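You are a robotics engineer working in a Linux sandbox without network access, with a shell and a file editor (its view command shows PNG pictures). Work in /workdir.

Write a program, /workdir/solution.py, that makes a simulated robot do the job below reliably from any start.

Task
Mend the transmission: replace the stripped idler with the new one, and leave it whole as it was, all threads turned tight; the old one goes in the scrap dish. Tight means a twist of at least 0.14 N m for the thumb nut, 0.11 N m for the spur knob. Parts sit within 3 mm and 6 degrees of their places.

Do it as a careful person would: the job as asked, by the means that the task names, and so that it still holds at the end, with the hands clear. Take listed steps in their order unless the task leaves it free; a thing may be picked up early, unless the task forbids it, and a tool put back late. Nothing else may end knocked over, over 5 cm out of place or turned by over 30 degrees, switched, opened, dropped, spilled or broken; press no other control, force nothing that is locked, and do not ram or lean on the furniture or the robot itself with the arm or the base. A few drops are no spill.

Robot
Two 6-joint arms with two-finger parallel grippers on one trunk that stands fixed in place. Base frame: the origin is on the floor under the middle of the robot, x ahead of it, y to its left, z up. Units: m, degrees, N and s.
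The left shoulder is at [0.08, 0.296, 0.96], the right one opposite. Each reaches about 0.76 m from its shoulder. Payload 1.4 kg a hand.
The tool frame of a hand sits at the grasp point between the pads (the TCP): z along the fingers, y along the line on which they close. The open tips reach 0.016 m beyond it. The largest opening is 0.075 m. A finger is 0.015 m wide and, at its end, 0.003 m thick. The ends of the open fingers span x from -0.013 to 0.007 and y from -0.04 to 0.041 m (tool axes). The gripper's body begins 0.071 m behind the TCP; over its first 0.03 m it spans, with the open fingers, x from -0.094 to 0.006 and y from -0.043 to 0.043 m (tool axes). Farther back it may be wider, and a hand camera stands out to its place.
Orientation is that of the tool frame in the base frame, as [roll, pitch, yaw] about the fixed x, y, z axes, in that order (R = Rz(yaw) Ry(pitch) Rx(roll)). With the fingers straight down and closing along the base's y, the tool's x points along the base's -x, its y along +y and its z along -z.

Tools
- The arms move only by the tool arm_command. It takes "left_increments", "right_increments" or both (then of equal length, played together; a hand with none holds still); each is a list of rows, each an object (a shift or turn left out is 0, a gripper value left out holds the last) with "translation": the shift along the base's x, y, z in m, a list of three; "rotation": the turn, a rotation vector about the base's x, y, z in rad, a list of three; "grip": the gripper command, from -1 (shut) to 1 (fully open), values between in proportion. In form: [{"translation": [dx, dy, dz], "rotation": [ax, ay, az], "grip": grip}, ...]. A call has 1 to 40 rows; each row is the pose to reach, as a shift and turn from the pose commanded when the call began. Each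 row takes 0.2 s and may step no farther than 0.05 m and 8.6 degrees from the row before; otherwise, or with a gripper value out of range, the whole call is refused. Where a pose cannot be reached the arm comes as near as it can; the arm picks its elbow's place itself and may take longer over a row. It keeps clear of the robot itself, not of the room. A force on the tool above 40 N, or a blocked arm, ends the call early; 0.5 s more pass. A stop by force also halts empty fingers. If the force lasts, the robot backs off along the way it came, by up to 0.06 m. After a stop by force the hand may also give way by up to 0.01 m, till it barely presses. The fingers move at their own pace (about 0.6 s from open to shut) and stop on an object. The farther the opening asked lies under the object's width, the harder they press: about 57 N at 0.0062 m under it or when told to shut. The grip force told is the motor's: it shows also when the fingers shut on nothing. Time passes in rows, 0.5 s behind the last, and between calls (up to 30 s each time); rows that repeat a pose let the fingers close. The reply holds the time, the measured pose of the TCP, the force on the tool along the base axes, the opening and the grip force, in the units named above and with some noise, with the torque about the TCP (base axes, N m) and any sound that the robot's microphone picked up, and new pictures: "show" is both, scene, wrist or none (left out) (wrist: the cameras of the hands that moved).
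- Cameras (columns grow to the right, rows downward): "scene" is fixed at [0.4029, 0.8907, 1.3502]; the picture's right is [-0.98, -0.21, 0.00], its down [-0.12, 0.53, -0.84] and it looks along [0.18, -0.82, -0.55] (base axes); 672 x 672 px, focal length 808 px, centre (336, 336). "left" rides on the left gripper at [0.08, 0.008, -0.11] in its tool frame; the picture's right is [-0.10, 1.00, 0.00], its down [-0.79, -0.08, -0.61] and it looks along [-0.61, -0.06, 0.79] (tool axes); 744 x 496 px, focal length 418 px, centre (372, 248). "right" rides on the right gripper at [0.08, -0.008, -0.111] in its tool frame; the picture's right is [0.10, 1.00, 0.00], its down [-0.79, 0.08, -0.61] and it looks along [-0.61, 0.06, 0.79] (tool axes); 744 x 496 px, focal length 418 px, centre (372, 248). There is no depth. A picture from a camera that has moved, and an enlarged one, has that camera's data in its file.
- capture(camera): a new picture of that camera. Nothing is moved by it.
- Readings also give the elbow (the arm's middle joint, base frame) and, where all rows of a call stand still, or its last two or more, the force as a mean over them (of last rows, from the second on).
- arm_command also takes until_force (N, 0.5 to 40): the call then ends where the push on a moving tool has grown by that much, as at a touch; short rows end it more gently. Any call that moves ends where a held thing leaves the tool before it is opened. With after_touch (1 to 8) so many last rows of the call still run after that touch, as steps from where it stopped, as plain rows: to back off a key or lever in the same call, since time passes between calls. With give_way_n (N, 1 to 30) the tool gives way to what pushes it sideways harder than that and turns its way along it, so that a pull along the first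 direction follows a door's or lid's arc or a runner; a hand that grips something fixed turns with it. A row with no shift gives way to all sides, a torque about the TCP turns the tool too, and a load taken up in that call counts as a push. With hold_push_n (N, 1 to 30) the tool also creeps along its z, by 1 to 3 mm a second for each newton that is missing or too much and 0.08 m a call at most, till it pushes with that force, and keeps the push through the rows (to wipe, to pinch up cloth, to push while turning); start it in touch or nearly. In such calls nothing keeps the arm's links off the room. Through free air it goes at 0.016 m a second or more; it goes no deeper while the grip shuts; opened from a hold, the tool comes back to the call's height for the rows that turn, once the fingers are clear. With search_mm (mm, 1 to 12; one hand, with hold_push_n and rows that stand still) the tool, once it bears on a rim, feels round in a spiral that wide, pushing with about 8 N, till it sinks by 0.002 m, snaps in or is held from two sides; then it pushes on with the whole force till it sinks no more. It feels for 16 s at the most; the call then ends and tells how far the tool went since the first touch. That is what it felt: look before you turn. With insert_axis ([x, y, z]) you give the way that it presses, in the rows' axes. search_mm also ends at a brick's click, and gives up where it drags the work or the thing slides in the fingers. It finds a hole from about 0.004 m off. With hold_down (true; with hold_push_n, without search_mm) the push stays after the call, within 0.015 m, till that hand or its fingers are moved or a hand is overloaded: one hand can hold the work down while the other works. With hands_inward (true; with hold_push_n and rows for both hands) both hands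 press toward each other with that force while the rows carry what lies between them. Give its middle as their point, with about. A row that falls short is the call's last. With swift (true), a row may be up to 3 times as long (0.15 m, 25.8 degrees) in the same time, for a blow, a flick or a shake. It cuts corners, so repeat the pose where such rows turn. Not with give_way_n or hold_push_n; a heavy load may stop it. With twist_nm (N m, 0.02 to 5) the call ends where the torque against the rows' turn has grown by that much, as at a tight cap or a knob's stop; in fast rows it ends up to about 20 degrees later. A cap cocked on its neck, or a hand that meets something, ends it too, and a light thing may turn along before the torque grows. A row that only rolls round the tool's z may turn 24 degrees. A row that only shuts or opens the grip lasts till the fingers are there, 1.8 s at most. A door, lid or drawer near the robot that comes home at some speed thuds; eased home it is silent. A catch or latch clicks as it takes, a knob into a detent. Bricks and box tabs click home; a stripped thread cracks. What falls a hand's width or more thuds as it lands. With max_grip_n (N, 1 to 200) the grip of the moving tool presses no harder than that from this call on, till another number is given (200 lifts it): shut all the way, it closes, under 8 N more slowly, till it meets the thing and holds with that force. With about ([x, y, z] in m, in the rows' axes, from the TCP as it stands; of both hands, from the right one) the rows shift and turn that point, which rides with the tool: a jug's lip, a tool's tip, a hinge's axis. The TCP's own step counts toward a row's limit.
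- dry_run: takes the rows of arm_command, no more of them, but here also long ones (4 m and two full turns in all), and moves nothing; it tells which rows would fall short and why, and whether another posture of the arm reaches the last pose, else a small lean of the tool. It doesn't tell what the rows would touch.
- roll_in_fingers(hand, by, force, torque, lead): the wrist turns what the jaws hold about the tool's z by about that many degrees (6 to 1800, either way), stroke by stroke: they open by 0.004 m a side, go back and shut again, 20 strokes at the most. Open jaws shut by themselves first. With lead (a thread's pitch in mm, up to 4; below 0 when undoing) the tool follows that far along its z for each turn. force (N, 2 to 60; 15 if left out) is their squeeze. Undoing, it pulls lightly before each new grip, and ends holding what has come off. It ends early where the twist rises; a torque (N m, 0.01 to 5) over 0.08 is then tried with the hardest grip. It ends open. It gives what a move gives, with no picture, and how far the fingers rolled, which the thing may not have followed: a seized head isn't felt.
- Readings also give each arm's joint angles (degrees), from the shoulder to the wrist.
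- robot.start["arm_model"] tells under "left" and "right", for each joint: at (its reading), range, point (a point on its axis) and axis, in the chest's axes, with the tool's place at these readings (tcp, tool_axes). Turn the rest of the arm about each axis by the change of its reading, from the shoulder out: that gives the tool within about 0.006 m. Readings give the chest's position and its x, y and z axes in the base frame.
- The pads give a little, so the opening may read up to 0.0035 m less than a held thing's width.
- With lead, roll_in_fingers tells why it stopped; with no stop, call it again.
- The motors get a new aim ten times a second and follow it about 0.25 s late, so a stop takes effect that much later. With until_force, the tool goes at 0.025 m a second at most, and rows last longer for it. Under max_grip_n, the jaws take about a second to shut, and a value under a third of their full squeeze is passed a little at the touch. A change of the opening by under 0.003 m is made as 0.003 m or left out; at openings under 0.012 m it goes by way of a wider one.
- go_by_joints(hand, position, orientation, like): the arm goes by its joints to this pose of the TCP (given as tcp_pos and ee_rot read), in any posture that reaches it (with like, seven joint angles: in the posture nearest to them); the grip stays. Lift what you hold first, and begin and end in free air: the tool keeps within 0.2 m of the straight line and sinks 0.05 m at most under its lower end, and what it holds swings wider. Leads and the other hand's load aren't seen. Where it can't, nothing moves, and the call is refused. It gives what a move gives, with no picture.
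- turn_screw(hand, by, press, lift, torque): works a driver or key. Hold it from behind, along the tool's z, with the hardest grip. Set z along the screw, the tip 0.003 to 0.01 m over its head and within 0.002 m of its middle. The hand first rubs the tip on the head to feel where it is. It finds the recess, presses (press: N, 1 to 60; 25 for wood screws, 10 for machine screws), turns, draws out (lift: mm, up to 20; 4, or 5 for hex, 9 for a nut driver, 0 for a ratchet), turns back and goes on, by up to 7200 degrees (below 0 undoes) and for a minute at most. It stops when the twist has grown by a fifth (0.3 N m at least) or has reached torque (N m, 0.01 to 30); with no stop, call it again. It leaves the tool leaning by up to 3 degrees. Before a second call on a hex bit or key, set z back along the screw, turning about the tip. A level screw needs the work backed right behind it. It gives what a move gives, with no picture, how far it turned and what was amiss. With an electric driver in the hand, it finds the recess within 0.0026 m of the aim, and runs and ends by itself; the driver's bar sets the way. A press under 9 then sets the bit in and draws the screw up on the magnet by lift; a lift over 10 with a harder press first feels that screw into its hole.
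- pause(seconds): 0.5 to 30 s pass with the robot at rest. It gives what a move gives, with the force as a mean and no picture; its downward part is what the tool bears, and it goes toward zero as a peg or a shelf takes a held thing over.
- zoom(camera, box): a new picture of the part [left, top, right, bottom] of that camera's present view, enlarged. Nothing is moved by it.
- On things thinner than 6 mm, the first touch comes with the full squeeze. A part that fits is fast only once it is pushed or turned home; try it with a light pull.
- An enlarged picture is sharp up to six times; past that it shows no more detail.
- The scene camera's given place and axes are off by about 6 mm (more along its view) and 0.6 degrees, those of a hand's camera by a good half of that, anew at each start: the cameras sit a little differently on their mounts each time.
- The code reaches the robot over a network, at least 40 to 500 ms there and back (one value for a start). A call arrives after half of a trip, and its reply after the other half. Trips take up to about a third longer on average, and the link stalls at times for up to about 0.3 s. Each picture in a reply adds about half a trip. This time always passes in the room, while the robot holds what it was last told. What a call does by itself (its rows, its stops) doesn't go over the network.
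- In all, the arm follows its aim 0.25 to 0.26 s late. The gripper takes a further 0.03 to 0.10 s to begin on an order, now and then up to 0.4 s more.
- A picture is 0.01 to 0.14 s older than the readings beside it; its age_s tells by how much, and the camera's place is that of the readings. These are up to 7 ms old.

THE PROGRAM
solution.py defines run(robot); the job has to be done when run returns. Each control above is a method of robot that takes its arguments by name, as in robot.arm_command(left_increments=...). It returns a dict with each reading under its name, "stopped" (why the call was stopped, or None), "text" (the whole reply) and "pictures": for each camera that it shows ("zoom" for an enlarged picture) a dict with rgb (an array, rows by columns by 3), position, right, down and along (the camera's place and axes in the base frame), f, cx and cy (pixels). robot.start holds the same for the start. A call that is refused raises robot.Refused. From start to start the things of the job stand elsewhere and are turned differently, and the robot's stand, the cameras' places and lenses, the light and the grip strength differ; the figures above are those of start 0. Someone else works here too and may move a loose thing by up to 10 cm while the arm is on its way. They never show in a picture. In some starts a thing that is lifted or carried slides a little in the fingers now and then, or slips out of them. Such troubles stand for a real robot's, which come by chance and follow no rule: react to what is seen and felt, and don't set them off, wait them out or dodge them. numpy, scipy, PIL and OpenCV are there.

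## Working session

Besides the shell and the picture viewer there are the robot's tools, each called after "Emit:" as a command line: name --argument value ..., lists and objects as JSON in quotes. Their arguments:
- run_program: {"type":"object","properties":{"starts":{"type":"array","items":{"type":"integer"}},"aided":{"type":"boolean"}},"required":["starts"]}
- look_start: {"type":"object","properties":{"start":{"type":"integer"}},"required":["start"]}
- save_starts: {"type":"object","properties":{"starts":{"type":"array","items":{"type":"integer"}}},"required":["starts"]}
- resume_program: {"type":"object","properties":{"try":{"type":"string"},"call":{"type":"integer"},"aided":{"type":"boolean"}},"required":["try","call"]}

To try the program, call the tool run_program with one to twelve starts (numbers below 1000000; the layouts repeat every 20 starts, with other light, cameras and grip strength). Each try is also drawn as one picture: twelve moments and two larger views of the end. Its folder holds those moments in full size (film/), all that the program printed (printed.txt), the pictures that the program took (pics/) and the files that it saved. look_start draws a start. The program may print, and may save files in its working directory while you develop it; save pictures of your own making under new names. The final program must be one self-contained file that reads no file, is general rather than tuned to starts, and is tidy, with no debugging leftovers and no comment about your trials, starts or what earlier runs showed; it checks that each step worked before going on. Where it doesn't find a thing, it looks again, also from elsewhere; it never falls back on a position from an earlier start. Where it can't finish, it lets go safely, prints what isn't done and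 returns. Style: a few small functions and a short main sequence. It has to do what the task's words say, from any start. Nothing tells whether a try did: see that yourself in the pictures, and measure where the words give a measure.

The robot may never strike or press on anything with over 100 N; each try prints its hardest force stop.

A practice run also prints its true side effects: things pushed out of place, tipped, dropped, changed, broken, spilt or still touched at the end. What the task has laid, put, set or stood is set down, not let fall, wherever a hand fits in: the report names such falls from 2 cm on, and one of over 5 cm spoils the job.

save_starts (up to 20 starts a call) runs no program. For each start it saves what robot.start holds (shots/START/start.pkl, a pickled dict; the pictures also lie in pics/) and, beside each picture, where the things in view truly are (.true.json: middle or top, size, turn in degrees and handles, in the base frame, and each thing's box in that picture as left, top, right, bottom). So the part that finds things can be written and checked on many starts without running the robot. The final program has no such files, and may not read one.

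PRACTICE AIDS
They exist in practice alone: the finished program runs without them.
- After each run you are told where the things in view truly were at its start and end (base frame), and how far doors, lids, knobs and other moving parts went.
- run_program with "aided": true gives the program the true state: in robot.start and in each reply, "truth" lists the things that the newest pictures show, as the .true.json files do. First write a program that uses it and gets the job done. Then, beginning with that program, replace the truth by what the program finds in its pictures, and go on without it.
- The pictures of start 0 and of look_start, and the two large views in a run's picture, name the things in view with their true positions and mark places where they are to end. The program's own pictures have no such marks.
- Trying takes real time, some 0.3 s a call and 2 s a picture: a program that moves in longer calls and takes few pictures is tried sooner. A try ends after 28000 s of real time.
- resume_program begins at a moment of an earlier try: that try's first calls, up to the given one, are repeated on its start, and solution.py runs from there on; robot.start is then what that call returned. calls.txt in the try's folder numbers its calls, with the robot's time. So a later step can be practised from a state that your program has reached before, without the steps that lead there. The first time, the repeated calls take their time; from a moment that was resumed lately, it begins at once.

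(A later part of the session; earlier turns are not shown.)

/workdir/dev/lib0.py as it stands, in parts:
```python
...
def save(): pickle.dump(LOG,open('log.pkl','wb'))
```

```bash
cd /workdir; cat dev/arm.py dev/main.py dev/trace.py; sed -n 1,30p dev/things.py; sed -n 75,94p dev/things.py
```

```text
# ---------------------------------------------------------------- the arm

TABLE = 0.74  # a first guess at the table's height; the gearbox gives the true one
OPEN = 0.075
STIFFNESS = np.array([80, 80, 80, 30, 10, 10])  # of the joints, in N m per rad
GRASP = np.array([-0.5, 0, 10.5]) * MM  # the middle of the pads' ends, in the tool's axes
# A finger's contour as its camera sees it, and its root, in the tool's axes with y counted from the pad.
FINGER = np.array([(-31, 0, -18.8), (-24.5, 0, -8.5), (-19, 0, .3), (-9.5, 0, 11.6), (-5, 0, 15.8), (5, 0, 16),
                   (5, 3.1, 16), (5, 7.5, -9), (5, 13.8, -25.6), (5, 20.4, -42)]) * MM
ROOT = np.array([(-60, 0, -60), (5, 26, -58)]) * MM
BODY = np.array([(x, y, -55) for x in (-94, -69, -44, -19, 6) for y in range(-90, 91, 15)]) * MM
CAMERA = np.array([(x, y, -90) for x in range(20, 111, 15) for y in range(-30, 31, 15)]) * MM


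def hand_at(point, yaw, lean):
    """The tool's pose with its pads on a point, its fingers leaning forward about their closing line."""
    axes = turn(Z * np.radians(yaw)) @ turn(Y * np.radians(180 - lean))
    return pose(point - axes @ GRASP, axes)


def increment(start, end):
    way = gap(start, end)
    return {'translation': way[:3].tolist(), 'rotation': way[3:].tolist()}


def finger_edges(width):
    rows = []
    for side in (-1, 1):
        line = (FINGER + Y * width / 2) * (1, side, 1)
        for a, b in zip(line, line[1:]):
            count, way = int(norm(b - a) / (0.8 * MM)), side * (b - a) / norm(b - a)
            rows += [[*(a + (b - a) * (i + .5) / count), *way, 1, 0, 0] for i in range(count)]
    return np.array(rows)


class Arm:
    """One arm, with what its camera has shown of the joints' errors. Its poses are true ones, not readings."""

    def __init__(self, robot, side):
        self.robot, self.side = robot, side
        model, chest = robot.start['arm_model'][side], np.array(robot.start['chest position'])
        self.joints = [i for i, axis in enumerate(model['axis']) if any(axis)]
        self.rest, self.limits = (np.radians(model[key])[self.joints] for key in ('at', 'range'))
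        self.points, self.axes = np.array(model['point'])[self.joints] + chest, np.array(model['axis'])[self.joints]
        self.rest_pose = pose(model['tcp'] + chest, Rotation.from_matrix(np.transpose(model['tool_axes'])).as_matrix())
        self.errors, self.box, self.lessons = np.zeros(6), pose(TABLE * Z), 0
        self.doubt = np.diag(np.r_[np.full(6, 0.03), 0.05, 0.05, 0.02, 0.1] ** 2)
        self.part, self.held, self.lean, self.caution = None, None, 0, 0.
        self.note(robot.start)
        self.command, self.aim = self.read, self.tool
        picture = Picture(robot.start['pictures'][side])
        self.f, self.size = picture.f, np.array(picture.free.shape[::-1])
        self.lens, self.knows_lens = inv(self.read) @ picture.pose, False
        self.find_lens(picture)

    def note(self, reply):
        self.reply = reply  # dev
        read = {key[len(self.side) + 1:]: value for key, value in reply.items() if key.startswith(self.side)}
        self.read = pose(read['tcp_pos'], Rotation.from_euler('xyz', read['ee_rot'], degrees=True).as_matrix())
        self.posture, self.angles = list(read['joint angles']), np.radians(read['joint angles'])[self.joints]
        self.width, self.push, self.twist = read['grip_width'], read['wrist_force'][2], read['ft_torque'][2]

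    def forward(self, angles):
        """The tool's pose in the base frame at these joint angles, and how it moves with each."""
        chain, points, axes = np.eye(4), [], []
        for point, axis, angle in zip(self.points, self.axes, angles - self.rest):
            points.append(apply(chain, point))
            axes.append(chain[:3, :3] @ axis)
            chain = chain @ pose(point, turn(axis * angle)) @ pose(-point)
        tool = chain @ self.rest_pose
        return tool, np.c_[np.cross(axes, tool[:3, 3] - points), axes].T

    def solve(self, target):
        """Joint angles for a pose, and whether they get there."""
        angles, scale = self.rest.copy(), np.repeat([1, 0.2], 3)
        for _ in range(20):
            tool, rate = self.forward(angles)
            miss, rate = gap(tool, self.box @ target) * scale, rate * scale[:, None]
            if norm(miss) < 1e-4:
                break
            step = np.linalg.solve(rate.T @ rate + 1e-4 * np.eye(6), rate.T @ miss)
            angles = np.clip(angles + step / max(1, 2 * abs(step).max()), *self.limits.T)
        return angles, norm(miss) < 1e-3

    def reaches(self, target, bend=42):
        """Whether the arm takes a pose well clear of the trunk, with its elbow bent and room left at each joint."""
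        points = apply(self.box @ target, [(0, 0, 0), (0.11, 0, -0.12), (-0.094, 0.06, -0.07), (-0.094, -0.06, -0.07)])
        if (points[:, 0] - [0.235, *np.where(points[1:, 2] < 0.89, 0.175, 0.135)]).min() < self.caution:
            return False
        angles, solved = self.solve(target)
        room = np.minimum(angles - self.errors - self.limits[:, 0], self.limits[:, 1] - angles + self.errors)
        return solved and room.min() > np.radians(5) + 2 * self.caution and angles[2] > np.radians(bend)

    def could_run(self, *targets):
        """Whether the robot tells that the arm would get through these poses."""
        if not all(self.solve(target)[1] for target in targets):
            return False
        rows = [increment(self.command, self.order(target, 0)) for target in targets]
        return 'fall short' not in self.robot.dry_run(**{self.side + '_increments': rows})['text']

    @property
    def tool(self):
        correction = self.forward(self.angles + self.errors)[0] @ inv(self.forward(self.angles)[0])
        return inv(self.box) @ correction @ self.read

    @property
    def load(self):
        return self.tool @ self.held

    def order(self, target, press):
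        """The pose to command so that the tool truly gets to the target, and presses straight down there (N)."""
        angles = self.solve(target)[0]
        tool, rate = self.forward(angles)
        return self.forward(angles - self.errors - press * rate[2] / STIFFNESS)[0] @ inv(tool) @ self.box @ target

    def go(self, *steps, speed=1., press=0., **options):
        """Runs through steps, each a pose for the tool or an opening of the jaws. True if twist_nm ended them."""
        rows, last = [], self.command
        for step in steps:
            if np.ndim(step):
                way, self.aim = gap(last, self.order(step, press)), step
                count = int(max(norm(way[:3]) / 0.04, norm(way[3:]) / 0.145) / speed) + 1
                rows += [(moved(last, way * (i + 1) / count), {}) for i in range(count)]
                last = rows[-1][0]
            else:
                rows.append((last, {'grip': 2 * step / OPEN - 1}))
        for first in range(0, len(rows), 40):
            batch = rows[first:first + 40]
            increments = [{**increment(self.command, at), **more} for at, more in batch]
            reply = self.robot.arm_command(**{self.side + '_increments': increments}, **options)
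            self.note(reply)
            self.command = batch[-1][0]
            if reply['stopped'] or 'out of reach' in reply['text']:
                self.command, self.aim = self.read, self.tool
                if 'torque grew' in reply['text']:
                    return True
                self.caution += 0 if reply['stopped'] else 8 * MM
                raise Mishap(f'the {self.side} arm ' + (reply['stopped'] or 'fell short'))
        if self.part and self.is_empty():
            raise Mishap(f'the {self.part.name} is not in the fingers')
        return False

    def is_empty(self):
        return self.width < (4 * MM if self.part.dropped else 0.6 * self.part.width)

    def anchor(self):
        """Commands the present aim outright, so that later increments count from a known pose."""
        angles = Rotation.from_matrix(self.command[:3, :3]).as_euler('xyz', degrees=True)
        self.note(self.robot.go_by_joints(hand=self.side, position=self.command[:3, 3].tolist(),
                                          orientation=angles.tolist(), like=self.posture))

    def settle(self, target, within=MM, tries=12, axes=(1, 1, 0.6)):
        """Nudges the aim until the tool is at the target despite sag and friction."""
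        for _ in range(tries):
            miss = gap(self.tool, target) * (*axes, 1, 1, 1)
            if norm(miss * np.repeat([1, 0.04], 3)) < within:
                break
            self.go(moved(self.aim, 0.55 * gap(self.tool, target) * (*np.sign(axes), 1, 1, 1)))

    def look(self, around=None, radius=None):
        """A picture from the hand's camera, enlarged around a point if one is given, with the hand masked."""
        if around is None:
            reply = self.robot.capture(camera=self.side)
        else:
            point = apply(inv(self.tool @ self.lens), around)
            half = self.size * np.clip(self.f * radius / point[2] / self.size[1], 1 / 12, 1 / 2)
            middle = np.clip(self.f * point[:2] / point[2] + self.size / 2, half, self.size - half)
            box = np.r_[middle - half, middle + half].round().astype(int)
            reply = self.robot.zoom(camera=self.side, box=box.tolist())
        picture = Picture(next(iter(reply['pictures'].values())))
        if around is None and not self.knows_lens:
            self.find_lens(picture)
        picture.pose = self.tool @ self.lens
        picture.hide(apply(inv(self.lens), BODY))
        for side in (-1, 1):
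            picture.hide(apply(inv(self.lens), (np.vstack([FINGER, ROOT]) + Y * self.width / 2) * (1, side, 1)))
        return picture

    def find_lens(self, picture):
        """Learns from the fingers' contours where the camera truly sits on the hand."""
        view, share = fit(picture, lambda view: finger_edges(self.width), [inv(self.lens)], GRASP, (4 * MM, 0.001), 40)
        if share > 0.8:
            self.lens, self.knows_lens = inv(view), True

    def learn(self, seen):
        """Updates the joints' errors and the gearbox's pose from where the gearbox seems to be."""
        tool = self.box @ self.tool
        miss = gap(tool, self.box @ inv(seen) @ self.tool)
        rate = np.zeros((6, 10))
        rate[:, :6] = self.forward(self.angles + self.errors)[1]
        rate[:3, 6:9], rate[:, 9] = -np.eye(3), -np.r_[np.cross(Z, (tool - self.box)[:3, 3]), Z]
        doubt = self.doubt + np.diag(np.r_[np.full(6, 0.003), np.zeros(4)] ** 2)
        gain = doubt @ rate.T @ inv(rate @ doubt @ rate.T + np.diag(np.repeat([0.2 * MM, 0.002], 3) ** 2))
        step, self.doubt = gain @ miss, doubt - gain @ rate @ doubt
        self.errors, self.box = self.errors + step[:6], moved(self.box, np.r_[step[6:9], Z * step[9]])
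        self.lessons += 1


# ---------------------------------------------------------------- the job

def recover(bench):
    """Lifts the hand clear after a mishap. A loose part that it still holds stays in it."""
    arm, part = bench.active, bench.active.part
    if part and not part.fitted and arm.is_empty():
        part.place, part.dropped, arm.part = levelled(arm.load), True, None
    if not arm.part or part.fitted:
        arm.part = None
        arm.go(np.clip(arm.width + 0.012, 0.02, OPEN))
    arm.go(raised(arm.aim), speed=0.15)
    arm.anchor()


def attempt(bench, step, *things, tries=7):
    """Runs a step, anew after each mishap, and tells whether it worked."""
    for again in range(tries):
        try:
            if again:
                recover(bench)
                checkpoint(bench, 'recovered')  # dev
            step(bench, *things)
            return True
        except Exception as mishap:  # a refused call, or a picture that makes no sense, is a mishap too
            print(f'Trouble: {mishap}')
            if not isinstance(mishap, Mishap): import sys, traceback; traceback.print_exc(file=sys.stdout); print('Error!', repr(mishap))  # dev
            say('MISHAP', mishap, arm=bench.active)  # dev
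            bench.active.look()  # dev
            bench.active.robot.capture(camera='scene')  # dev
            truths('')  # dev
    return False


def withdraw(bench):
    """Sets down what is still held, and takes the hands clear."""
    arm = bench.active
    if arm.part and not attempt(bench, park, arm.part, [(arm, arm.lean)], tries=2):
        lower(arm, levelled(arm.load), spin_of(arm.aim))
        release(arm)
    rest(arm)


def plan(bench):
    knob, spur, left_nut, right_nut, cover, old, new = bench.parts
    return [('find the gearbox', find_gearbox), ('look over the table', survey),
            *((f'find the {thing.name}', search, thing) for thing in (new, bench.dish)),
            *((f'take off the {part.name}', lay_aside, part) for part in (knob, spur, left_nut, right_nut, cover)),
            (f'scrap the {old.name}', scrap, old),
            *((f'fit the {part.name}', refit, part) for part in (new, cover, left_nut, right_nut, spur, knob))]


def run(robot):
    bench = Bench(robot)
    steps = plan(bench)
    for done, (_, step, *things) in enumerate(steps):
        if skip(bench, done): continue  # dev
        if not attempt(bench, step, *things):
            print('Not done:', ', '.join(name for name, *_ in steps[done:]))
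            print('FAILED at step', done)  # dev
            attempt(bench, recover, tries=1)
            break
    attempt(bench, withdraw)


# ---- development aids
import pickle, base64, zlib, time
np.set_printoptions(precision=1,suppress=True,linewidth=200)
TR=[]; NCALL=[0]; STEP=[0]; SPY=[None]; RESUME=None
def trace(kind,**k):
    if k['ground']==SHINY and TR and TR[-1]['call']==NCALL[0]:
        if k['share']>TR[-1]['share']: TR[-1].update(view=k['view'],share=k['share'])
        return
    p=k.pop('picture'); k['png']=cv2.imencode('.png',p.rgb[...,::-1])[1]; k['free']=cv2.imencode('.png',p.free)[1]; k['cam']=(p.f,p.centre,p.pose)
    k['solids']=[dict(s.__dict__) for s in k['solids']]
    k['kind']=kind;k['call']=NCALL[0];k['step']=STEP[0];TR.append(k)
    g=min(k['guesses'],key=lambda g:norm(turn_of(p.pose@k['view']@inv(g)))); c=k['pivot']
    print(f"[{NCALL[0]}] #{len(TR)-1} n{len(k['solids'])} f{p.f:.0f} share {k['share']:.2f} d",(apply(p.pose@k['view'],c)-apply(g,c))*1e3,np.degrees(turn_of(p.pose@k['view']@inv(g))))
class Spy:
    def __init__(s,r): s.r=r; s.start=r.start; s.Refused=r.Refused; s.log=[]; s.truth={}; s.marks=[]; s.see(r.start)
    def see(s,o):
        if o.get('truth'): s.last=o['truth']
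        for t in o.get('truth') or []:
            if 'cover' in t['name'] and 'origin' not in s.truth: s.truth['origin']=np.array([*t['centre'][:2],0.74])
    def __getattr__(s,n):
        f=getattr(s.r,n)
        def g(**k):
            o=f(**k); NCALL[0]+=1; s.see(o)
            s.log.append((NCALL[0],n,k,{a:b for a,b in o.items() if a not in('pictures',)}))
            if o.get('stopped'): print(f'[{NCALL[0]}] STOPPED',o['stopped'])
            for l in o['text'].split('\n'):
                if n not in ('zoom','capture','dry_run') and not l.startswith(('t:','left_','right_','left joints','right joints','chest','stop')): print(f'[{NCALL[0]}] text:',l[:300])
            return o
        return g
def say(*a,arm=None):
    a=[round(float(x),1) if isinstance(x,(float,np.floating)) else x for x in a]
    if arm is not None:
        r=arm.reply; c=gap(arm.aim,arm.tool); s=arm.side
        a+=[f'| {s[0]} t{r["t"]:.0f} pads',apply(arm.tool,GRASP)*1e3,'lag',c[:3]*1e3,f'{np.degrees(c[5]):.1f} F',np.array(r[s+'_wrist_force']),f'Tz {arm.twist:.2f} w {arm.width*1e3:.1f} sq {r[s+"_grasp_force"]}']
    print(f'[{NCALL[0]}]',*a)
def err(_,thing,place=None):
    s=SPY[0]; place=thing.place if place is None else place
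    if 'origin' not in s.truth: return ''
    key={'new idler':'idler','cover':'transmission cover'}.get(thing.name,'thumb nut' if 'nut' in thing.name else thing.name)
    c=apply(place,thing.height/2*Z)
    ts=sorted([t for t in s.last if t['name']==key],key=lambda t:norm(t['centre']-s.truth['origin']-c))
    if not ts: return 'no truth'
    return f"err {(c-(ts[0]['centre']-s.truth['origin']))*1e3} yaw {ts[0]['yaw']} tilt {ts[0]['tilt']}"
def truths(*names):
    s=SPY[0]
    if 'origin' in s.truth: print('   truth',*[f"{t['name']} {(t['centre']-s.truth['origin'])*1e3} {t['yaw']} {t['tilt']};" for t in s.last if 'centre' in t and any(n in t['name'] for n in names)])
def checkpoint(bench,name):
    s=SPY[0]; things=[*bench.parts,bench.dish]
    arms=[{**{k:v for k,v in vars(a).items() if k not in('robot','part','reply')},'part':a.part and things.index(a.part),'reply':{k:v for k,v in a.reply.items() if k not in('pictures','arm_model')}} for a in bench.arms]
    state=dict(arms=arms,things=[{k:v for k,v in vars(t).items() if k in('fitted','place','seat','dropped')} for t in things],bare=bench.bare,active=bench.arms.index(bench.active),step=STEP[0],call=NCALL[0],truth=s.truth)
    s.marks.append((name,NCALL[0],STEP[0],pickle.dumps(state))); print(f'[{NCALL[0]}] == {name}')
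def skip(bench,k):
    if RESUME and k<RESUME['step']: return True
    STEP[0]=k; checkpoint(bench,f'step {k}'); return False
_run,_Bench=run,Bench
def Bench(robot):
    if not RESUME: return _Bench(robot)
    b=_Bench.__new__(_Bench); b.parts,b.dish=make_parts(),Dish('scrap dish'); things=[*b.parts,b.dish]
    for t,d in zip(things,RESUME['things']): vars(t).update(d)
    b.arms=[]
    for d in RESUME['arms']:
        a=Arm.__new__(Arm); vars(a).update(d); a.robot=robot; a.part=None if d['part'] is None else things[d['part']]; b.arms.append(a)
    b.left,b.right=b.arms; b.bare=RESUME['bare']; b.active=b.arms[RESUME['active']]; NCALL[0]=RESUME['call']; robot.truth=RESUME['truth']; robot.last=[]
    return b
def run(robot):
    s=SPY[0]=Spy(robot)
    import sys,io,traceback
    out=sys.stdout; sys.stdout=io.StringIO()
    try: _run(s)
    except Exception: traceback.print_exc(file=sys.stdout); print('FAILED at step',STEP[0])
    finally:
        txt=sys.stdout.getvalue(); sys.stdout=out; open('log.txt','w').write(txt)
        pickle.dump((TR,s.log,s.marks),open('trace.pkl','wb'))
        print('\n'.join(l.split('|')[0][:100] for l in txt.split('\n') if any(w in l for w in ('MISHAP','FAILED','Error','text:')))[-700:])


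# ---------------------------------------------------------------- the things

SHAFT = [disc(0, 30, radius, 24, top, SHINY, sides=12, sharp=False) for radius, top in ((7.5, 49), (5.5, 59), (3, 73))]
BASE = [block(0, -2, 45.7, 103.7, 0, 7.5, GREY, WOOD), block(0, -5, 39.5, 26.6, 9, 15.8, RED),
        block(0, -5, 27.2, 52.7, 9.3, 24.5, BLACK, radius=6.5), block(0, 0, 9.7, 79.6, 9.3, 24.5, BLACK),
        *(mark(35 * a, 93 * b - 2, 1.5, 10.8, HOLE, sides=12) for a, b in SIGNS),
        *(disc(0, y, 3, 24, 56, SHINY, sides=12, sharp=False) for y in (70, -70)), *SHAFT,
        disc(0, -29, 23, 22, 32.2, BRASS, sides=16, sharp=False),
        disc(0, -29, 10, 32, 41.2, BRASS, sides=12, sharp=False)]
HEXAGON = [mark(0, 0, 9.4, 13.97), mark(0, 0, 6.08, 14, sides=6)]


class Thing:
    """A shape about the middle of its foot, and the pose in which it was last seen or left."""
    oblong, fitted, dropped, place = False, False, False, None

    def __init__(self, name):
        self.name, self.corners = name, np.vstack([solid.corners() for solid in self.solids])
        self.radius, self.height = norm(self.corners[:, :2], axis=1).max(), self.corners[:, 2].max()

    def placed(self):
        return [solid.placed(self.place) for solid in self.solids]


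class Dish(Thing):
    colour, oblong, solids = RED, True, [block(0, 0, 45, 60, 0, 25, RED, radius=8)]


                       block(0, 63.6, 9.7, 16, 0.5, 21, BLACK), block(0, -68.6, 9.7, 11, 0.5, 21, BLACK)]


class Idler(Part):
    teeth, post, grasp, width, opening = 28, 39 * MM, 17.5 * MM * Z, 14 * MM, 22 * MM
    period, rock, yaws, tilts = 360 / 28, 4, (-87,), (90, 125)

    def __init__(self, name, colour, fitted, likeness):
        self.colour, self.likeness = colour, likeness
        self.solids = [disc(0, 0, 14.2, 0, 10, colour), disc(0, 0, 7.5, 10, 18.9, colour),
                       *(mark(0, 0, 3.1, z, HOLE) for z in (-0.1, 19))]
        self.detail = [*gear(28, 10, colour), disc(0, 0, 7.5, 10, 18.4, colour, sharp=False),
                       mark(0, 0, 5.54, 18.97), mark(0, 0, 3.1, 19)]
        super().__init__(name, 7, 22.2, fitted, self.period / 2)


def make_parts():
    return [Knob('spur knob', 30, 63), Spur('spur gear', 30, 49), Nut('left thumb nut', 70, 46),
            Nut('right thumb nut', -70, 46), Cover('cover', 0, 25),
            Idler('stripped idler', BRASS, True, 0.35), Idler('new idler', WHITE, False, 0.5)]
```

```bash
cd /workdir; sed -n 1,300p dev/job.py
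```

```text
# ---------------------------------------------------------------- the bench: getting about and finding things

CARRY = 0.105  # the pads' height at which a held part clears the gearbox
LEANS = (20, 25, 15, 30, 10, 35)
CELL = 5 * MM
GRID = np.stack(np.meshgrid(np.arange(-0.3, 0.2, CELL), np.arange(-0.4, 0.4, CELL), [0.], indexing='ij'), -1)[:, :, 0]
STATIONS = [np.array([x, y, TABLE]) for x in (0.44, 0.3, 0.58) for y in (0.15, -0.08, 0.36, -0.3)]  # base frame
AROUND = np.vstack([np.eye(3), -np.eye(3)])
SIGHT_LINE = np.array([0, -0.28, 1])  # the camera's ray through the part of its picture that the fingers leave free


class Bench:
    def __init__(self, robot):
        self.left, self.right = self.arms = Arm(robot, 'left'), Arm(robot, 'right')
        self.active = self.right
        self.parts, self.dish = make_parts(), Dish('scrap dish')
        self.bare = np.zeros(GRID.shape[:2], bool)

    def gearbox(self):
        return BASE + [solid for part in self.parts if part.fitted for solid in part.placed()]

    def loose(self, *but):
        apart = (*but, self.left.part, self.right.part)
        return [thing for thing in (*self.parts, self.dish)
                if thing.place is not None and not thing.fitted and thing not in apart]

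    def solids(self, *but):
        return self.gearbox() + [solid for thing in self.loose(*but) for solid in thing.placed()]

    def holder(self, part):
        return next((arm for arm in self.arms if arm.part is part), None)


def raised(hand, height=CARRY):
    return shifted(hand, Z * max(0, height - apply(hand, GRASP)[2]))


def can_work(arm, hand):
    return arm.reaches(hand) and arm.reaches(raised(hand), bend=28)


def can_just_work(arm, hand):
    sides = (shifted(hand, np.array([side, 0, -1]) * (5 * MM + arm.caution)) for side in (-1, 1))
    return arm.could_run(raised(arm.aim), raised(hand), *sides)


def travel(arm, target, *first):
    """Goes to a pose at the height for carrying, turning the wrist the way that it has room for."""
    start, end = raised(arm.aim), raised(target)
    half = (spin_of(end) - spin_of(start)) / 2
    near, far = turned(start, start[:3, 3], half), turned(end, end[:3, 3], -half)
    arm.go(start, *first, moved(near, gap(near, far) / 2), end, target)


def rest(arm):
    travel(arm, inv(arm.box) @ hand_at(np.array([0.29, 0.45 if arm.side == 'left' else -0.45, TABLE + 0.2]), 0, 12))


def use(bench, arm):
    """Takes the other arm out of the way."""
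    if bench.active is not arm:
        rest(bench.active)
        bench.active = arm
    return arm


def easy_yaws(arm, point, yaws=None):
    """Yaws for the hand at a point, the easiest for the arm first."""
    way = point - apply(inv(arm.box), arm.points[0])
    bearing = np.degrees(np.arctan2(way[1], way[0]))
    return sorted((yaw for yaw in yaws or range(-120, 121, 15) if abs(yaw - bearing) < 115),
                  key=lambda yaw: abs(yaw - 0.7 * bearing))


def viewpoint(arm, point, distance):
    """A pose from which the arm's camera sees a point of the table, or None."""
    for yaw in easy_yaws(arm, point)[:9]:
        for lean in (12, 20, 30, 3):
            hand = hand_at(np.zeros(3), yaw, lean)
            hand = shifted(hand, point - apply(hand @ arm.lens, distance * SIGHT_LINE / norm(SIGHT_LINE)))
            if apply(hand, GRASP)[2] >= CARRY and arm.reaches(hand):
                return hand
    return None


def hide(picture, points):
    picture.hide(apply(inv(picture.pose), points))


def hide_lookalikes(bench, picture, thing):
    for other in (*bench.parts, bench.dish):
        if other is not thing and other.colour == thing.colour and other.place is not None:
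            hide(picture, apply(other.place, other.corners))


def sight(bench, arm):
    """Takes a picture. Where it shows the gearbox, the arm learns from it where its hand truly is."""
    picture = arm.look()
    if arm.part:
        margin = AROUND * (18 if arm.part.dropped else 6) * MM
        hide(picture, apply(arm.load, [corner + side for corner in arm.part.corners for side in margin]))
    if picture.shows(picture.project(apply(inv(picture.pose), BASE[2].corners()))).mean() > 0.2:
        spread, search = ((0.02, 0.06), 0.12) if arm.lessons < 2 else ((4 * MM, 0.015), 8 * MM)
        seen, share = locate(picture, bench.gearbox(), [np.eye(4)], spread, search)
        if share > 0.6:
            arm.learn(seen)
            picture.pose = arm.tool @ arm.lens
    return picture


def scan(bench, arm):
    """Takes a picture and notes where it shows bare table."""
    picture = sight(bench, arm)
    pixels = picture.project(apply(inv(picture.pose), GRID))
    steep = norm((GRID - picture.pose[:3, 3])[..., :2], axis=-1) < 1.8 * picture.pose[2, 3]
    wood = cv2.medianBlur((picture.colours() == WOOD).astype(np.uint8), 5)
    bench.bare = np.where(picture.shows(pixels) & steep, picture.sample(wood, pixels) > 0, bench.bare)
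    return picture


def scan_at(bench, arm, point, distance):
    """Goes to scan a point of the table, if the arm can."""
    view = viewpoint(arm, np.array(point), distance)
    if view is None:
        return None
    travel(use(bench, arm), view)
    return scan(bench, arm)


def find_gearbox(bench):
    arm, spur = use(bench, bench.left), bench.parts[1]
    for station in STATIONS:
        view = viewpoint(arm, apply(inv(arm.box), station), 0.36)
        if view is None:
            continue
        travel(arm, view)
        picture = arm.look()
        for point in blobs(picture, spur.colour, spur.seat[2, 3], spur.radius, on_wood=False):
            guesses = [pose(point) @ spin(yaw) @ pose(-spur.seat[:3, 3] * (1, 1, 0)) for yaw in range(0, 360, 15)]
            seen, share = locate(picture, bench.gearbox(), guesses, (0.01, 0.05), 0.015)
            if share > 0.7:
                level = levelled(seen)
                arm.box, arm.aim = arm.box @ level, inv(level) @ arm.aim
                arm.learn(inv(level) @ seen)
                return
    raise Mishap('the gearbox was not found')


def survey(bench):
    """Has both arms look at the gearbox and at the table about it from several sides."""
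    left, right = bench.arms
    for point in ((-0.02, 0.16, 0), (-0.08, 0.03, 0)):
        scan_at(bench, left, point, 0.33)
    for point, yaw in (((-0.05, 0, 0.11), -20), ((0, 0.03, 0.11), -70)):
        for hand in [hand for lean in LEANS if left.reaches(hand := hand_at(np.array(point), yaw, lean))][:1]:
            travel(use(bench, left), hand)
            scan(bench, left)
    right.box, right.doubt[6:, 6:] = left.box, left.doubt[6:, 6:]
    right.aim = right.tool
    for distance in (0.5, 0.42, 0.34, 0.26):
        scan_at(bench, right, (0, -0.04, 0), distance)


def spins(place, period, step):
    """Guesses at the turn of a thing that is the same again after its period."""
    return [place @ spin(angle) for angle in np.arange(-period / 2, period / 2 - 0.1, step)] if period else [place]


def inspect(arm, part, guess, spread, search, ground=WOOD, hidden=()):
    """The pose of a part from an enlarged picture, or None."""
    picture = arm.look(apply(guess, 0.7 * part.height * Z), part.radius + search + 4 * MM)
    for solid in hidden:
        hide(picture, solid.corners())
    pitch = part.teeth and 360 / part.teeth
    place, share = locate(picture, part.detail, spins(guess, pitch, pitch / 6), spread, search, ground)
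    if share < part.likeness:
        return None
    if isinstance(part, Spur):
        bore = locate(picture, HEXAGON, spins(place, 60, 10), (0.2 * MM, 0.03), 0.3 * MM)[0]
        place = place @ spin(spin_of(inv(place) @ bore))
    return place


def spot(bench, arm, picture, thing):
    """Notes where the picture shows a loose thing, and tells whether it does."""
    hide(picture, BASE[0].corners())
    hide(picture, np.vstack([solid.corners() for solid in bench.gearbox()[2:]]))
    hide_lookalikes(bench, picture, thing)
    turns = [spin(angle) for angle in (range(-90, 90, 12) if thing.oblong else [0])]
    before = spin(0 if thing.place is None else spin_of(thing.place))
    fits = [locate(picture, thing.solids, [pose(point) @ before @ more for more in turns], (6 * MM, 0.04),
                   0.6 * thing.radius) for point in blobs(picture, thing.colour, 0.7 * thing.height, thing.radius)]
    for place, share in sorted(fits, key=lambda found: -found[1]):
        if share > 0.55 and (thing.oblong or inspect(arm, thing, place, (6 * MM, 0.04), 4 * MM) is not None):
            top = picture.project(apply(inv(picture.pose) @ place, thing.height * Z))
            thing.place = pose(picture.at_height(top, thing.height) * (1, 1, 0)) @ spin(spin_of(place))
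            return True
    return False


def tour(bench, start):
    """A point of the table and then all stations, the nearest to it first."""
    stations = [apply(inv(bench.left.box), station) * (1, 1, 0) for station in STATIONS]
    return sorted([start, *stations], key=lambda point: norm(point - start))


def search(bench, thing, spot=spot):
    """Looks for a loose thing where it was last, then from station to station."""
    last = np.array([-0.05, -0.15, 0]) if thing.place is None else thing.place[:3, 3] * (1, 1, 0)
    for point in tour(bench, last):
        for arm in sorted(bench.arms, key=lambda arm: arm is not bench.active):
            picture = scan_at(bench, arm, point, 0.33)
            if picture and spot(bench, arm, picture, thing):
                say('found', thing.name, thing.place[:3, 3] * 1e3, spin_of(thing.place), tilt_of(thing.place), err(bench, thing))  # dev
                return
            if picture:
                break
    thing.dropped = True
    raise Mishap(f'the {thing.name} was not found')


# ---------------------------------------------------------------- choosing how to hold

def is_clear(arm, hand, opening, solids):
    """Whether the open hand and its camera's view of the pads stay clear of some solids."""
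    outline = np.vstack([finger_edges(opening)[::4, :3], BODY, CAMERA, np.linspace(GRASP, arm.lens[:3, 3], 30)[4:]])
    return not any(solid.covers(apply(hand, outline), 5 * MM) for solid in solids)


def stances(bench, ways, part, point, yaws=None, test=can_work, but=None):
    """Yields for each way (arm, lean) that has one a pose in which it holds the part with its foot on the point."""
    solids = bench.solids(part, but)
    for arm, lean in ways:
        for yaw in yaws or easy_yaws(arm, point)[:11]:
            hand = hand_at(point + part.grasp, yaw, lean)
            if is_clear(arm, hand, part.opening, solids) and test(arm, hand):
                yield arm, lean, hand
                break


def best_stances(bench, takers, *where, **more):
    """Easy stances, those of the takers first; failing these, one at the edge of an arm's reach."""
    easy = [(arm, lean) for lean in (*LEANS, 40) for arm in bench.arms if (arm, lean) not in takers]
    edge = [(arm, lean) for lean in (0, 40, 10, 30, 45) for arm in bench.arms]
    return (list(stances(bench, takers + easy, *where, **more))
            or list(islice(stances(bench, edge, *where, test=can_just_work, **more), 1)))


def grip_yaws(part):
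    """The yaws from which a part with flats can be gripped, first the one that keeps its turn. Else None."""
    if part.period < 60:
        return None
    steps = sorted(range(-120, 121, part.period) if part.period < 360 else [0], key=abs)
    return [(spin_of(part.place) + part.yaws[0] + step + 180) % 360 - 180 for step in steps]


def seat_yaws(arm, lean, part):
    return [yaw for yaw in part.yaws if can_work(arm, hand_at(apply(part.seat, part.grasp), yaw, lean))]


def fitters(bench, part):
    """The ways (arm, lean) to work on the part at its seat, the best first."""
    counts = {lean: min(len(seat_yaws(bench.left, lean, part)), 8) for lean in LEANS}
    if not any(counts.values()):
        raise Mishap(f'the seat of the {part.name} is out of reach')
    return [(bench.left, lean) for lean in sorted(LEANS, key=lambda lean: -counts[lean])
            if counts[lean] > 0.6 * max(counts.values())]


def room(bench):
    """How far each point of the grid lies from all that is not bare table."""
    free = cv2.distanceTransform(np.pad(bench.bare, 1).astype(np.uint8), cv2.DIST_L2, 5)[1:-1, 1:-1] * CELL
    for thing in bench.loose():
        free = np.minimum(free, norm(GRID - thing.place[:3, 3], axis=-1) - thing.radius)
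    return free


def parking(bench, arm, part, takers):
    """A cell of the grid where the held part has room and one of the takers can reach it, and a yaw for the hand."""
    best = (-0.1, 0.05, 0) if takers[0][0] is arm else apply(inv(arm.box), (0.33, 0, TABLE))
    backward = part.oblong and arm.held[1, 0] < 0  # then it is turned far, to be taken from its other end next
    for margin in (25 * MM, 12 * MM):
        cells = [tuple(3 * cell) for cell in np.argwhere(room(bench)[::3, ::3] > part.radius + margin)]
        for cell in sorted(cells, key=lambda cell: norm(GRID[cell] - best)):
            yaws = easy_yaws(arm, GRID[cell])[::-1] if backward else None
            for *_, hand in stances(bench, [(arm, arm.lean)], part, GRID[cell], yaws):
                if any(stances(bench, takers[:3], part, GRID[cell])):
                    return cell, spin_of(hand)
    return None, None


# ---------------------------------------------------------------- picking up and setting down

SHUT = 0.


def ease(arm):
    """Takes most of the pressure off the fingers, short of lifting them."""
```

```bash
cd /workdir; sed -n 300,584p dev/job.py
```

```text
    """Takes most of the pressure off the fingers, short of lifting them."""
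    arm.go(shifted(arm.aim, 0.8 * (arm.tool - arm.aim)[2, 3] * Z))


def close_in(arm, hand, on_face=False):
    """Lowers the open fingers about a part, on a gear until their tips rest on its face."""
    above = shifted(hand, 0.013 * Z)
    arm.go(above)
    arm.settle(above, 1.3 * MM)
    arm.go(shifted(arm.aim, -0.013 * Z), speed=0.15)
    arm.settle(hand, tries=8, axes=(1, 1, 0 if on_face else 0.6))
    if on_face:
        arm.go(shifted(arm.aim, -7 * MM * Z), speed=0.1)
        ease(arm)


def grip(arm, part, place):
    """Shuts the fingers on a part that stands at this place."""
    arm.go(SHUT, max_grip_n=50)
    say('grip', part.name, arm=arm)  # dev
    if abs(arm.width - part.width) > 2.5 * MM:
        raise Mishap(f'the fingers missed the {part.name}')
    held = inv(arm.tool) @ place
    arm.part, arm.held = part, shifted(held, -Y * apply(held, part.grasp)[1])


def check_grip(arm):
    """Looks how the part now sits in the fingers, and tells whether it was made out."""
    place = inspect(arm, arm.part, arm.load, (2 * MM, 0.05), 6 * MM, GREY)
    if place is not None:
        say('in hand', arm.part.name, gap(arm.load, place) * [1e3, 1e3, 1e3, 57.3, 57.3, 57.3], err(arm, arm.part, place))  # dev
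        arm.held = inv(arm.tool) @ place
    else: say('MISHAP? not made out in hand', arm.part.name)  # dev
    return place is not None


def release(arm):
    part, arm.part = arm.part, None
    arm.go(arm.aim, arm.aim, max(part.opening, arm.width + 8 * MM))
    arm.go(shifted(arm.aim, 0.03 * Z))


def carrying(arm, place, yaw, period=0):
    """The tool's pose, at about this yaw, that has the held part at a place, but for a turn by its period."""
    angle = yaw - spin_of(place @ inv(arm.held))
    angle = (angle + 180) % 360 - 180
    return place @ spin(round(angle / period) * period if period else angle) @ inv(arm.held)


def pick(bench, part, takers):
    """Picks a part off the table. If it is no longer where it was, it is only looked for."""
    choices = best_stances(bench, takers, part, part.place[:3, 3], grip_yaws(part))
    if not choices:
        return turn_over(bench, part)
    arm, arm.lean, hand = choices[0]
    say('pick', part.name, arm.side, arm.lean, spin_of(hand))  # dev
    travel(use(bench, arm), shifted(hand, 0.03 * Z), part.opening)
    place = inspect(arm, part, part.place, (4 * MM, 0.02), 0.012)
    if place is None:
        return search(bench, part)
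    say('seen', part.name, gap(part.place, place) * [1e3, 1e3, 1e3, 57.3, 57.3, 57.3], err(arm, part, place))  # dev
    yaw = spin_of(hand) + (spin_of(inv(part.place) @ place) if grip_yaws(part) else 0)
    place = levelled(place, place[2, 3])
    close_in(arm, hand_at(apply(place, part.grasp), yaw, arm.lean), part.teeth)
    grip(arm, part, place)
    arm.go(shifted(arm.aim, 0.03 * Z))


def hover(bench, arm, place, yaw):
    """Brings the held part above a place, and gives a picture from there."""
    travel(arm, shifted(carrying(arm, place, yaw), 0.06 * Z))
    check_grip(arm)
    return scan(bench, arm)


def lower(arm, place, yaw):
    """Lowers the held part toward a place until it is borne, and tells whether that was about there."""
    arm.go(shifted(carrying(arm, place, yaw), 0.012 * Z), speed=0.4)
    heights, push = [arm.load[2, 3] - place[2, 3]], arm.push
    while (len(heights) < 4 or heights[-4] - heights[-1] > 2.5 * MM) and heights[-1] > -0.02 and arm.push < push + 11:
        arm.go(shifted(arm.aim, -4 * MM * Z), speed=0.07)
        heights.append(arm.load[2, 3] - place[2, 3])
    ease(arm)
    say('down', arm.part.name, arm.load[:3, 3] * 1e3, np.array(heights) * 1e3, arm=arm)  # dev
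    return -0.02 < heights[-1] < 0.012


def set_down(arm, place, yaw):
    if not lower(arm, place, yaw):
        raise Mishap(f'the {arm.part.name} did not come to rest where it should')
    arm.part.place = levelled(arm.load, place[2, 3])
    release(arm)


def park(bench, part, takers):
    """Sets the held part on the table, at a place that a last look shows to be bare."""
    arm = use(bench, bench.holder(part))
    for station in tour(bench, np.array([-0.1, 0.2, 0])):
        cell, yaw = parking(bench, arm, part, takers)
        if cell is None:
            scan_at(bench, arm, station, 0.33)
            continue
        hover(bench, arm, pose(GRID[cell]), yaw)
        say('park', part.name, GRID[cell] * 1e3, yaw, room(bench)[cell] * 1e3)  # dev
        if room(bench)[cell] > part.radius + 8 * MM:
            return set_down(arm, pose(GRID[cell]), yaw)
    raise Mishap(f'no room was found for the {part.name}')


# ---------------------------------------------------------------- a part that was dropped

PERCHES = np.array([(x, y, 15 if x else 42) for x in (-32, 0, 32) for y in range(-90, 91, 36)]) * MM  # on the gearbox
ALL_LEANS = range(-30, 41, 10)


def rests(part):
    """The ways in which a part may have come to lie, as rotations."""
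    def tipped(tilts, step):
        return [turn(apply(spin(way), X * np.radians(tilt))) for way, tilt in product(range(0, 360, step), tilts)]
    if part.oblong:
        return [tip @ spin(spin_of(part.place) + yaw)[:3, :3]
                for yaw, tip in product(range(-90, 90, 18), [np.eye(3), *tipped([30], 45)])]
    return [np.eye(3), turn(X * np.pi), *tipped(part.tilts, 30)]


def rested(bench, eye, part, place):
    """The pose, near this one along the line of sight, in which the part rests on the table or the gearbox, or None."""
    def is_free(place):
        points = apply(place, [part.middle, *part.corners])
        return points[:, 2].min() > 0 and not any(solid.covers(points, -MM) for solid in solids)
    if abs(place[2, 2]) < 0.95 and apply(place, part.middle)[2] > 0.04 and not part.oblong:
        return None  # a round part on its side would roll off from up there
    solids, ray, doubt = bench.gearbox(), apply(place, part.middle) - eye, max(0.25 * MM / part.radius, 6 * MM)
    places = [shifted(place, ray * rise / ray[2]) for rise in np.arange(-doubt, doubt, MM)]
    resting = [upper for under, upper in zip(places, places[1:]) if is_free(upper) and not is_free(under)]
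    perched = part.oblong and norm(place[:2, 3]) < 0.15 and is_free(place)
    return min(resting, key=lambda other: norm(other - place), default=place if perched else None)


def make_out(bench, arm, part, guesses):
    """Yields poses near the guesses in which the part may lie, each with how much of a new picture it explains."""
    picture = arm.look(apply(guesses[0], part.middle), 8 * part.radius)
    hide_lookalikes(bench, picture, part)
    for place in guesses:
        for reach in (0.6, 0.1):
            place, share = locate(picture, part.solids, [place], (0.01, 0.3), reach * part.radius, SHINY)
        score = (share - 0.4) * len(seen_edges(picture, inv(picture.pose) @ place, part.solids, SHINY))
        if share > 0.55 and score > (70 if part.oblong else 18):
            yield place, score


def hints(bench, picture, part):
    """Yields points at which a dropped part may show: by its shape on the gearbox, elsewhere by its colour."""
    yield from (apply(part.seat, part.middle) + side * Y for side in ((0, -0.07, 0.07) if part.oblong else (0,)))
    for perch in [] if part.oblong else PERCHES:
        guesses = [pose(perch, rest) @ pose(-part.middle) for rest in rests(part)[:2]]
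        place, share = locate(picture, part.solids, guesses, (0.01, 0.05), 0.022, SHINY)
        if share > 0.65:
            yield apply(place, part.middle)
    hide_lookalikes(bench, picture, part)
    for solid in bench.gearbox() if part.colour in (WHITE, BLACK) else []:
        hide(picture, solid.corners())
    yield from (point + 0.01 * Z for point in blobs(picture, part.colour, 0.01, part.radius, False) if point[0] < 0.1)


def spot_dropped(bench, arm, picture, part):
    """Notes where the picture shows a part, on its post or lying anyhow, and tells whether it does."""
    tint, fits = (picture.colours() == part.colour).astype(np.float32), []
    for point in hints(bench, picture, part):
        ray = (point - picture.pose[:3, 3]) / (point - picture.pose[:3, 3])[2]
        guesses = [pose(point + rise * ray, rest) @ pose(-part.middle) for rise in (0, 0.02) for rest in rests(part)]
        for seen, score in make_out(bench, arm, part, guesses):
            inner = picture.project(apply(inv(picture.pose) @ seen, [(part.corners + part.middle) / 2]))
            place = rested(bench, picture.pose[:3, 3], part, seen)
            if place is not None and picture.sample(tint, inner).mean() > 0.3:
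                fits.append((place, score * (1 + 0.25 * place[:2, 2] @ part.place[:2, 2])))
    say('fits', *[f'{apply(f[0], part.middle) * 1e3} {tilt_of(f[0]):.0f} {f[1]:.0f};' for f in sorted(fits, key=lambda f: -f[1])[:5]])  # dev
    part.place = max(fits, key=lambda found: found[1], default=[part.place])[0]
    return bool(fits)


def body_grip(part, yaw, lean):
    """The tool's pose that has the pads on the widest of a part, however that lies."""
    return raised(hand_at(apply(part.place, part.middle), yaw, lean), 10 * MM)


def best_turn(bench, part, opening):
    """An arm, a yaw and a lean to take the part with, and the lean that then has it nearest to upright."""
    def badness(plan):
        yaw, lean, then = plan
        held = inv(body_grip(part, yaw, lean)) @ part.place
        askew, strain = abs(held[1, 2]) * norm(held[1, :2]), abs(lean - 20) + abs(then - 20) + abs(yaw) / 3
        return tilt_of(body_grip(part, yaw, then) @ held) + 100 * askew + 0.1 * strain
    yaws = [(spin_of(part.place) + side) % 360 - 180 for side in (90, 270)] if part.oblong else range(-120, 121, 10)
    plans = [min(product([yaw], [lean], ALL_LEANS), key=badness) for yaw in yaws for lean in ALL_LEANS]
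    solids = bench.solids(part, bench.dish)
    for slack, (yaw, lean, then), arm in product((0, 0.008, 0.025), sorted(plans, key=badness), bench.arms):
        hand = body_grip(part, yaw, lean)
        if is_clear(arm, shifted(hand, slack * Z), opening, solids) and can_work(arm, hand):
            return arm, yaw, lean, then
    raise Mishap(f'the {part.name} is out of reach')


def turn_over(bench, part):
    """Takes a part that is hard to get at, and puts it where there is room, as upright as the wrist allows."""
    opening = min(part.girth + 16 * MM, OPEN)
    arm, yaw, lean, arm.lean = best_turn(bench, part, opening)
    part.dropped = True
    say('turn over', part.name, arm.side, yaw, lean, arm.lean)  # dev
    travel(use(bench, arm), shifted(body_grip(part, yaw, lean), 0.04 * Z), opening)
    found = next(make_out(bench, arm, part, [part.place]), None)
    if found is None:
        raise Mishap(f'the {part.name} does not show from close by')
    part.place = found[0]
    say('close up', apply(part.place, part.middle) * 1e3, tilt_of(part.place), found[1], err(bench, part))  # dev
    close_in(arm, shifted(body_grip(part, yaw, lean), 4 * MM * Z), on_face=True)
    arm.go(SHUT, max_grip_n=50)
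    say('body grip', arm=arm)  # dev
    hand = body_grip(part, yaw, arm.lean)
    lying = hand @ inv(arm.tool) @ part.place
    foot = levelled(lying @ pose(part.middle), apply(lying, part.corners)[:, 2].min())
    arm.part, arm.held = part, inv(hand) @ foot
    arm.go(raised(arm.aim, CARRY + 0.025), speed=0.3)
    park(bench, part, fitters(bench, part))
    part.place = part.place @ inv(foot) @ lying


def rescue(bench, part):
    """Finds a dropped part, and turns it over unless it stands on its post or on the table."""
    search(bench, part, spot_dropped)
    tilt = tilt_of(part.place)
    if tilt < 12 and norm(gap(part.seat, part.place)[:2]) < 5 * MM:
        part.place, part.fitted, part.dropped = shifted(part.seat, Z * max(above_seat(part), 2 * PLAY)), True, False
    elif tilt < 12 and part.place[2, 3] < 4 * MM:
        part.place, part.dropped = levelled(part.place), False
    elif tilt > 110 and not part.tilts:
        raise Mishap(f'the {part.name} lies upside down, and is too flat to be turned over')
    else:
        turn_over(bench, part)


# ---------------------------------------------------------------- taking off

PITCH, THREAD = 1 * MM, 6 * MM
PLAY = 2.5 * MM  # a part that seems no higher than this above its seat is on it


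def above_seat(part):
    return part.place[2, 3] - part.seat[2, 3]


def look_at_post(bench, arm, part):
    """Tells whether a fitted part shows on its post, and notes how high it sits."""
    sight(bench, arm)
    truths(part.name[-3:])  # dev
    for guess in (part.place, *(shifted(part.seat, rise * MM * Z) for rise in (0, 7, 14, 21))):
        place = inspect(arm, part, guess, (2 * MM, 0.02), 5 * MM, GREY, SHAFT if isinstance(part, Idler) else ())
        if place is not None and norm(gap(part.seat, place)[:2]) < 5 * MM:
            eye = (arm.tool @ arm.lens)[:3, 3]
            ray, post = apply(place, part.height * Z) - eye, part.seat[:3, 3] - eye
            height = ray[2] * (post[:2] @ ray[:2]) / (ray[:2] @ ray[:2]) - post[2] - part.height
            say('height', part.name, height * 1e3, (place[:3, 3] - part.seat[:3, 3]) * 1e3)  # dev
            part.place = shifted(part.seat, Z * (height if height > PLAY else 0))
            return True
    say('height: not seen', part.name)  # dev
    return False


def take_hold(bench, part, way):
    """Grips a fitted part, ready to turn it left (way 1) or right (-1). Gives the arm and the turn's end yaws."""
    arm, lean = fitters(bench, part)[0]
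    use(bench, arm).lean = lean
    yaws = seat_yaws(arm, lean, part)[::way]
    say('take hold', part.name, arm.lean, yaws)  # dev
    travel(arm, hand_at(apply(part.place, part.grasp) + 0.025 * Z, yaws[0], lean), part.opening)
    seen = look_at_post(bench, arm, part)
    close_in(arm, hand_at(apply(part.place, part.grasp), yaws[0], lean), part.teeth)
    part.fitted = seen
    grip(arm, part, part.place)
    part.fitted = True
    return arm, yaws[0], yaws[-1]


def arc(point, start, end, lean):
    return [hand_at(point, yaw, lean) for yaw in np.linspace(start, end, int(abs(end - start) / 8) + 2)[1:]]
```

```bash
cd /workdir; for s in 126 128; do echo == $s; ls runs/046_start$s/pics | grep -c png; ls runs/046_start$s/pics | grep png | tr '\n' ' ' | cut -c1-3000; echo; done; cat runs/046_start126/pics/$(ls runs/046_start126/pics | grep json | tail -1) | cut -c1-600; awk '$4!="arm_command"{printf "%s:%s:%s ", $1,$2,substr($4,1,3)}' runs/046_start126/calls.txt | cut -c1-4000
```

```text
== 126
99
000_left.png 000_right.png 000_scene.png 004_left.png 006_left.png 009_left.png 011_left.png 014_left.png 018_right.png 020_right.png 022_right.png 025_right.png 027_right.png 029_zoom.png 031_right.png 035_left.png 036_zoom.png 112_zoom.png 113_left.png 124_left.png 125_zoom.png 136_zoom.png 137_left.png 150_left.png 151_zoom.png 224_zoom.png 225_left.png 238_left.png 239_zoom.png 317_zoom.png 318_left.png 329_left.png 330_zoom.png 342_left.png 343_zoom.png 344_zoom.png 345_zoom.png 346_zoom.png 349_zoom.png 366_zoom.png 367_left.png 379_left.png 380_zoom.png 381_zoom.png 382_zoom.png 383_zoom.png 386_zoom.png 395_left.png 397_left.png 399_left.png 401_left.png 403_zoom.png 404_left.png 416_left.png 418_left.png 419_zoom.png 429_zoom.png 430_left.png 443_zoom.png 463_zoom.png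 464_right.png 477_zoom.png 480_zoom.png 499_left.png 500_zoom.png 504_left.png 518_left.png 522_left.png 523_zoom.png 525_zoom.png 527_left.png 529_zoom.png 537_left.png 538_zoom.png 540_left.png 594_left.png 595_zoom.png 597_left.png 640_left.png 641_zoom.png 643_left.png 687_left.png 688_zoom.png 690_left.png 731_left.png 732_zoom.png 735_left.png 776_left.png 777_zoom.png 779_left.png 823_left.png 824_zoom.png 826_left.png 869_left.png 871_left.png 873_left.png 875_left.png 877_zoom.png 878_left.png 

== 128
87
000_left.png 000_right.png 000_scene.png 004_left.png 006_left.png 009_left.png 011_left.png 014_left.png 018_right.png 020_right.png 022_right.png 025_right.png 026_zoom.png 028_right.png 032_left.png 033_zoom.png 113_zoom.png 114_left.png 126_left.png 127_zoom.png 138_zoom.png 139_left.png 151_left.png 152_zoom.png 223_zoom.png 224_left.png 236_left.png 237_zoom.png 315_zoom.png 316_left.png 327_left.png 328_zoom.png 339_zoom.png 340_left.png 352_left.png 354_left.png 355_zoom.png 367_zoom.png 368_left.png 380_zoom.png 382_zoom.png 392_left.png 393_zoom.png 398_left.png 403_left.png 405_left.png 407_left.png 409_left.png 411_left.png 413_left.png 417_left.png 418_zoom.png 420_zoom.png 428_left.png 429_zoom.png 431_left.png 449_left.png 450_zoom.png 452_zoom.png 460_left.png 461_zoom.png 463_left.png 466_left.png 468_left.png 470_left.png 472_left.png 477_left.png 478_zoom.png 480_left.png 481_zoom.png 553_left.png 554_zoom.png 556_zoom.png 558_left.png 559_zoom.png 566_zoom.png 569_right.png 570_zoom.png 579_zoom.png 582_right.png 583_zoom.png 591_zoom.png 594_right.png 595_zoom.png 603_zoom.png 606_right.png 607_zoom.png 

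{"position": [0.2593, 0.3235, 0.8978], "right": [0.1058, 0.9897, 0.0962], "down": [0.485, -0.1357, 0.8639], "along": [0.8681, -0.0449, -0.4944], "f": 418.5, "cx": 372.0, "cy": 248.0, "age_s": 0.049}
3:5.7:cap 5:9.2:cap 7:11.6:cap 9:14.0:cap 11:17.2:cap 14:23.8:cap 16:26.3:cap 18:28.7:cap 20:31.1:cap 22:33.8:cap 23:34.2:zoo 25:36.4:cap 28:44.4:cap 29:44.8:zoo 85:212.8:zoo 86:213.1:cap 96:225.2:cap 97:225.7:zoo 107:237.7:zoo 108:238.4:cap 120:253.2:cap 121:253.7:zoo 184:436.2:zoo 185:436.5:cap 197:452.2:cap 198:452.6:zoo 270:644.2:zoo 271:644.7:cap 282:658.2:cap 283:658.6:zoo 292:670.0:go_ 294:673.3:cap 295:673.7:zoo 296:686.0:zoo 297:698.0:zoo 298:711.2:zoo 300:726.2:zoo 317:747.2:zoo 318:747.5:cap 329:760.5:cap 330:760.8:zoo 331:770.2:zoo 332:779.8:zoo 333:786.9:zoo 335:800.3:zoo 344:810.6:cap 346:812.4:cap 348:814.6:cap 350:817.3:cap 352:819.9:zoo 353:820.2:cap 365:836.0:cap 367:840.7:cap 368:841.1:zoo 377:853.6:zoo 378:854.2:cap 391:874.3:zoo 410:893.9:zoo 411:894.6:cap 424:908.3:zoo 427:916.3:zoo 445:934.6:cap 446:934.9:zoo 450:938.6:cap 464:954.2:cap 468:957.8:cap 469:958.1:zoo 471:962.6:zoo 473:965.0:cap 475:967.6:zoo 483:978.0:cap 484:978.4:zoo 486:980.1:cap 536:1040.9:go_ 538:1042.5:cap 539:1042.8:zoo 541:1044.8:cap 581:1096.6:go_ 583:1098.2:cap 584:1098.5:zoo 586:1100.3:cap 627:1153.5:go_ 629:1155.3:cap 630:1155.5:zoo 632:1157.5:cap 671:1208.6:go_ 673:1210.2:cap 674:1210.5:zoo 676:1212.3:cap 715:1264.1:go_ 717:1265.8:cap 718:1266.1:zoo 720:1267.9:cap 761:1321.4:go_ 763:1323.1:cap 764:1323.3:zoo 766:1325.1:cap 806:1377.5:go_ 808:1381.2:cap 810:1383.1:cap 812:1385.3:cap 814:1388.0:cap 816:1390.6:zoo 817:1390.9:cap 
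```

```bash
cd /workdir; cat > dev/sheet.py <<'E'
import sys
from PIL import Image, ImageDraw
d,cols,w=sys.argv[1],int(sys.argv[2]),int(sys.argv[3]); names=sys.argv[4:]
import glob
h=w*2//3; rows=-(-len(names)//cols); S=Image.new('RGB',(cols*w,rows*h))
for i,n in enumerate(names):
    im=Image.open(glob.glob(f'{d}/pics/{n}_*.png')[0]).convert('RGB').resize((w,h)); ImageDraw.Draw(im).text((4,4),n,fill=(255,255,0)); S.paste(im,(i%cols*w,i//cols*h))
S.save('/workdir/sheet.png')
E
python3 dev/sheet.py runs/046_start126 4 420 329 330 342 343 349 366 367 379 380 386 395 403 404 416 418 419 525 527 529 537 538 540 594 595
```

```text
(no output)
```

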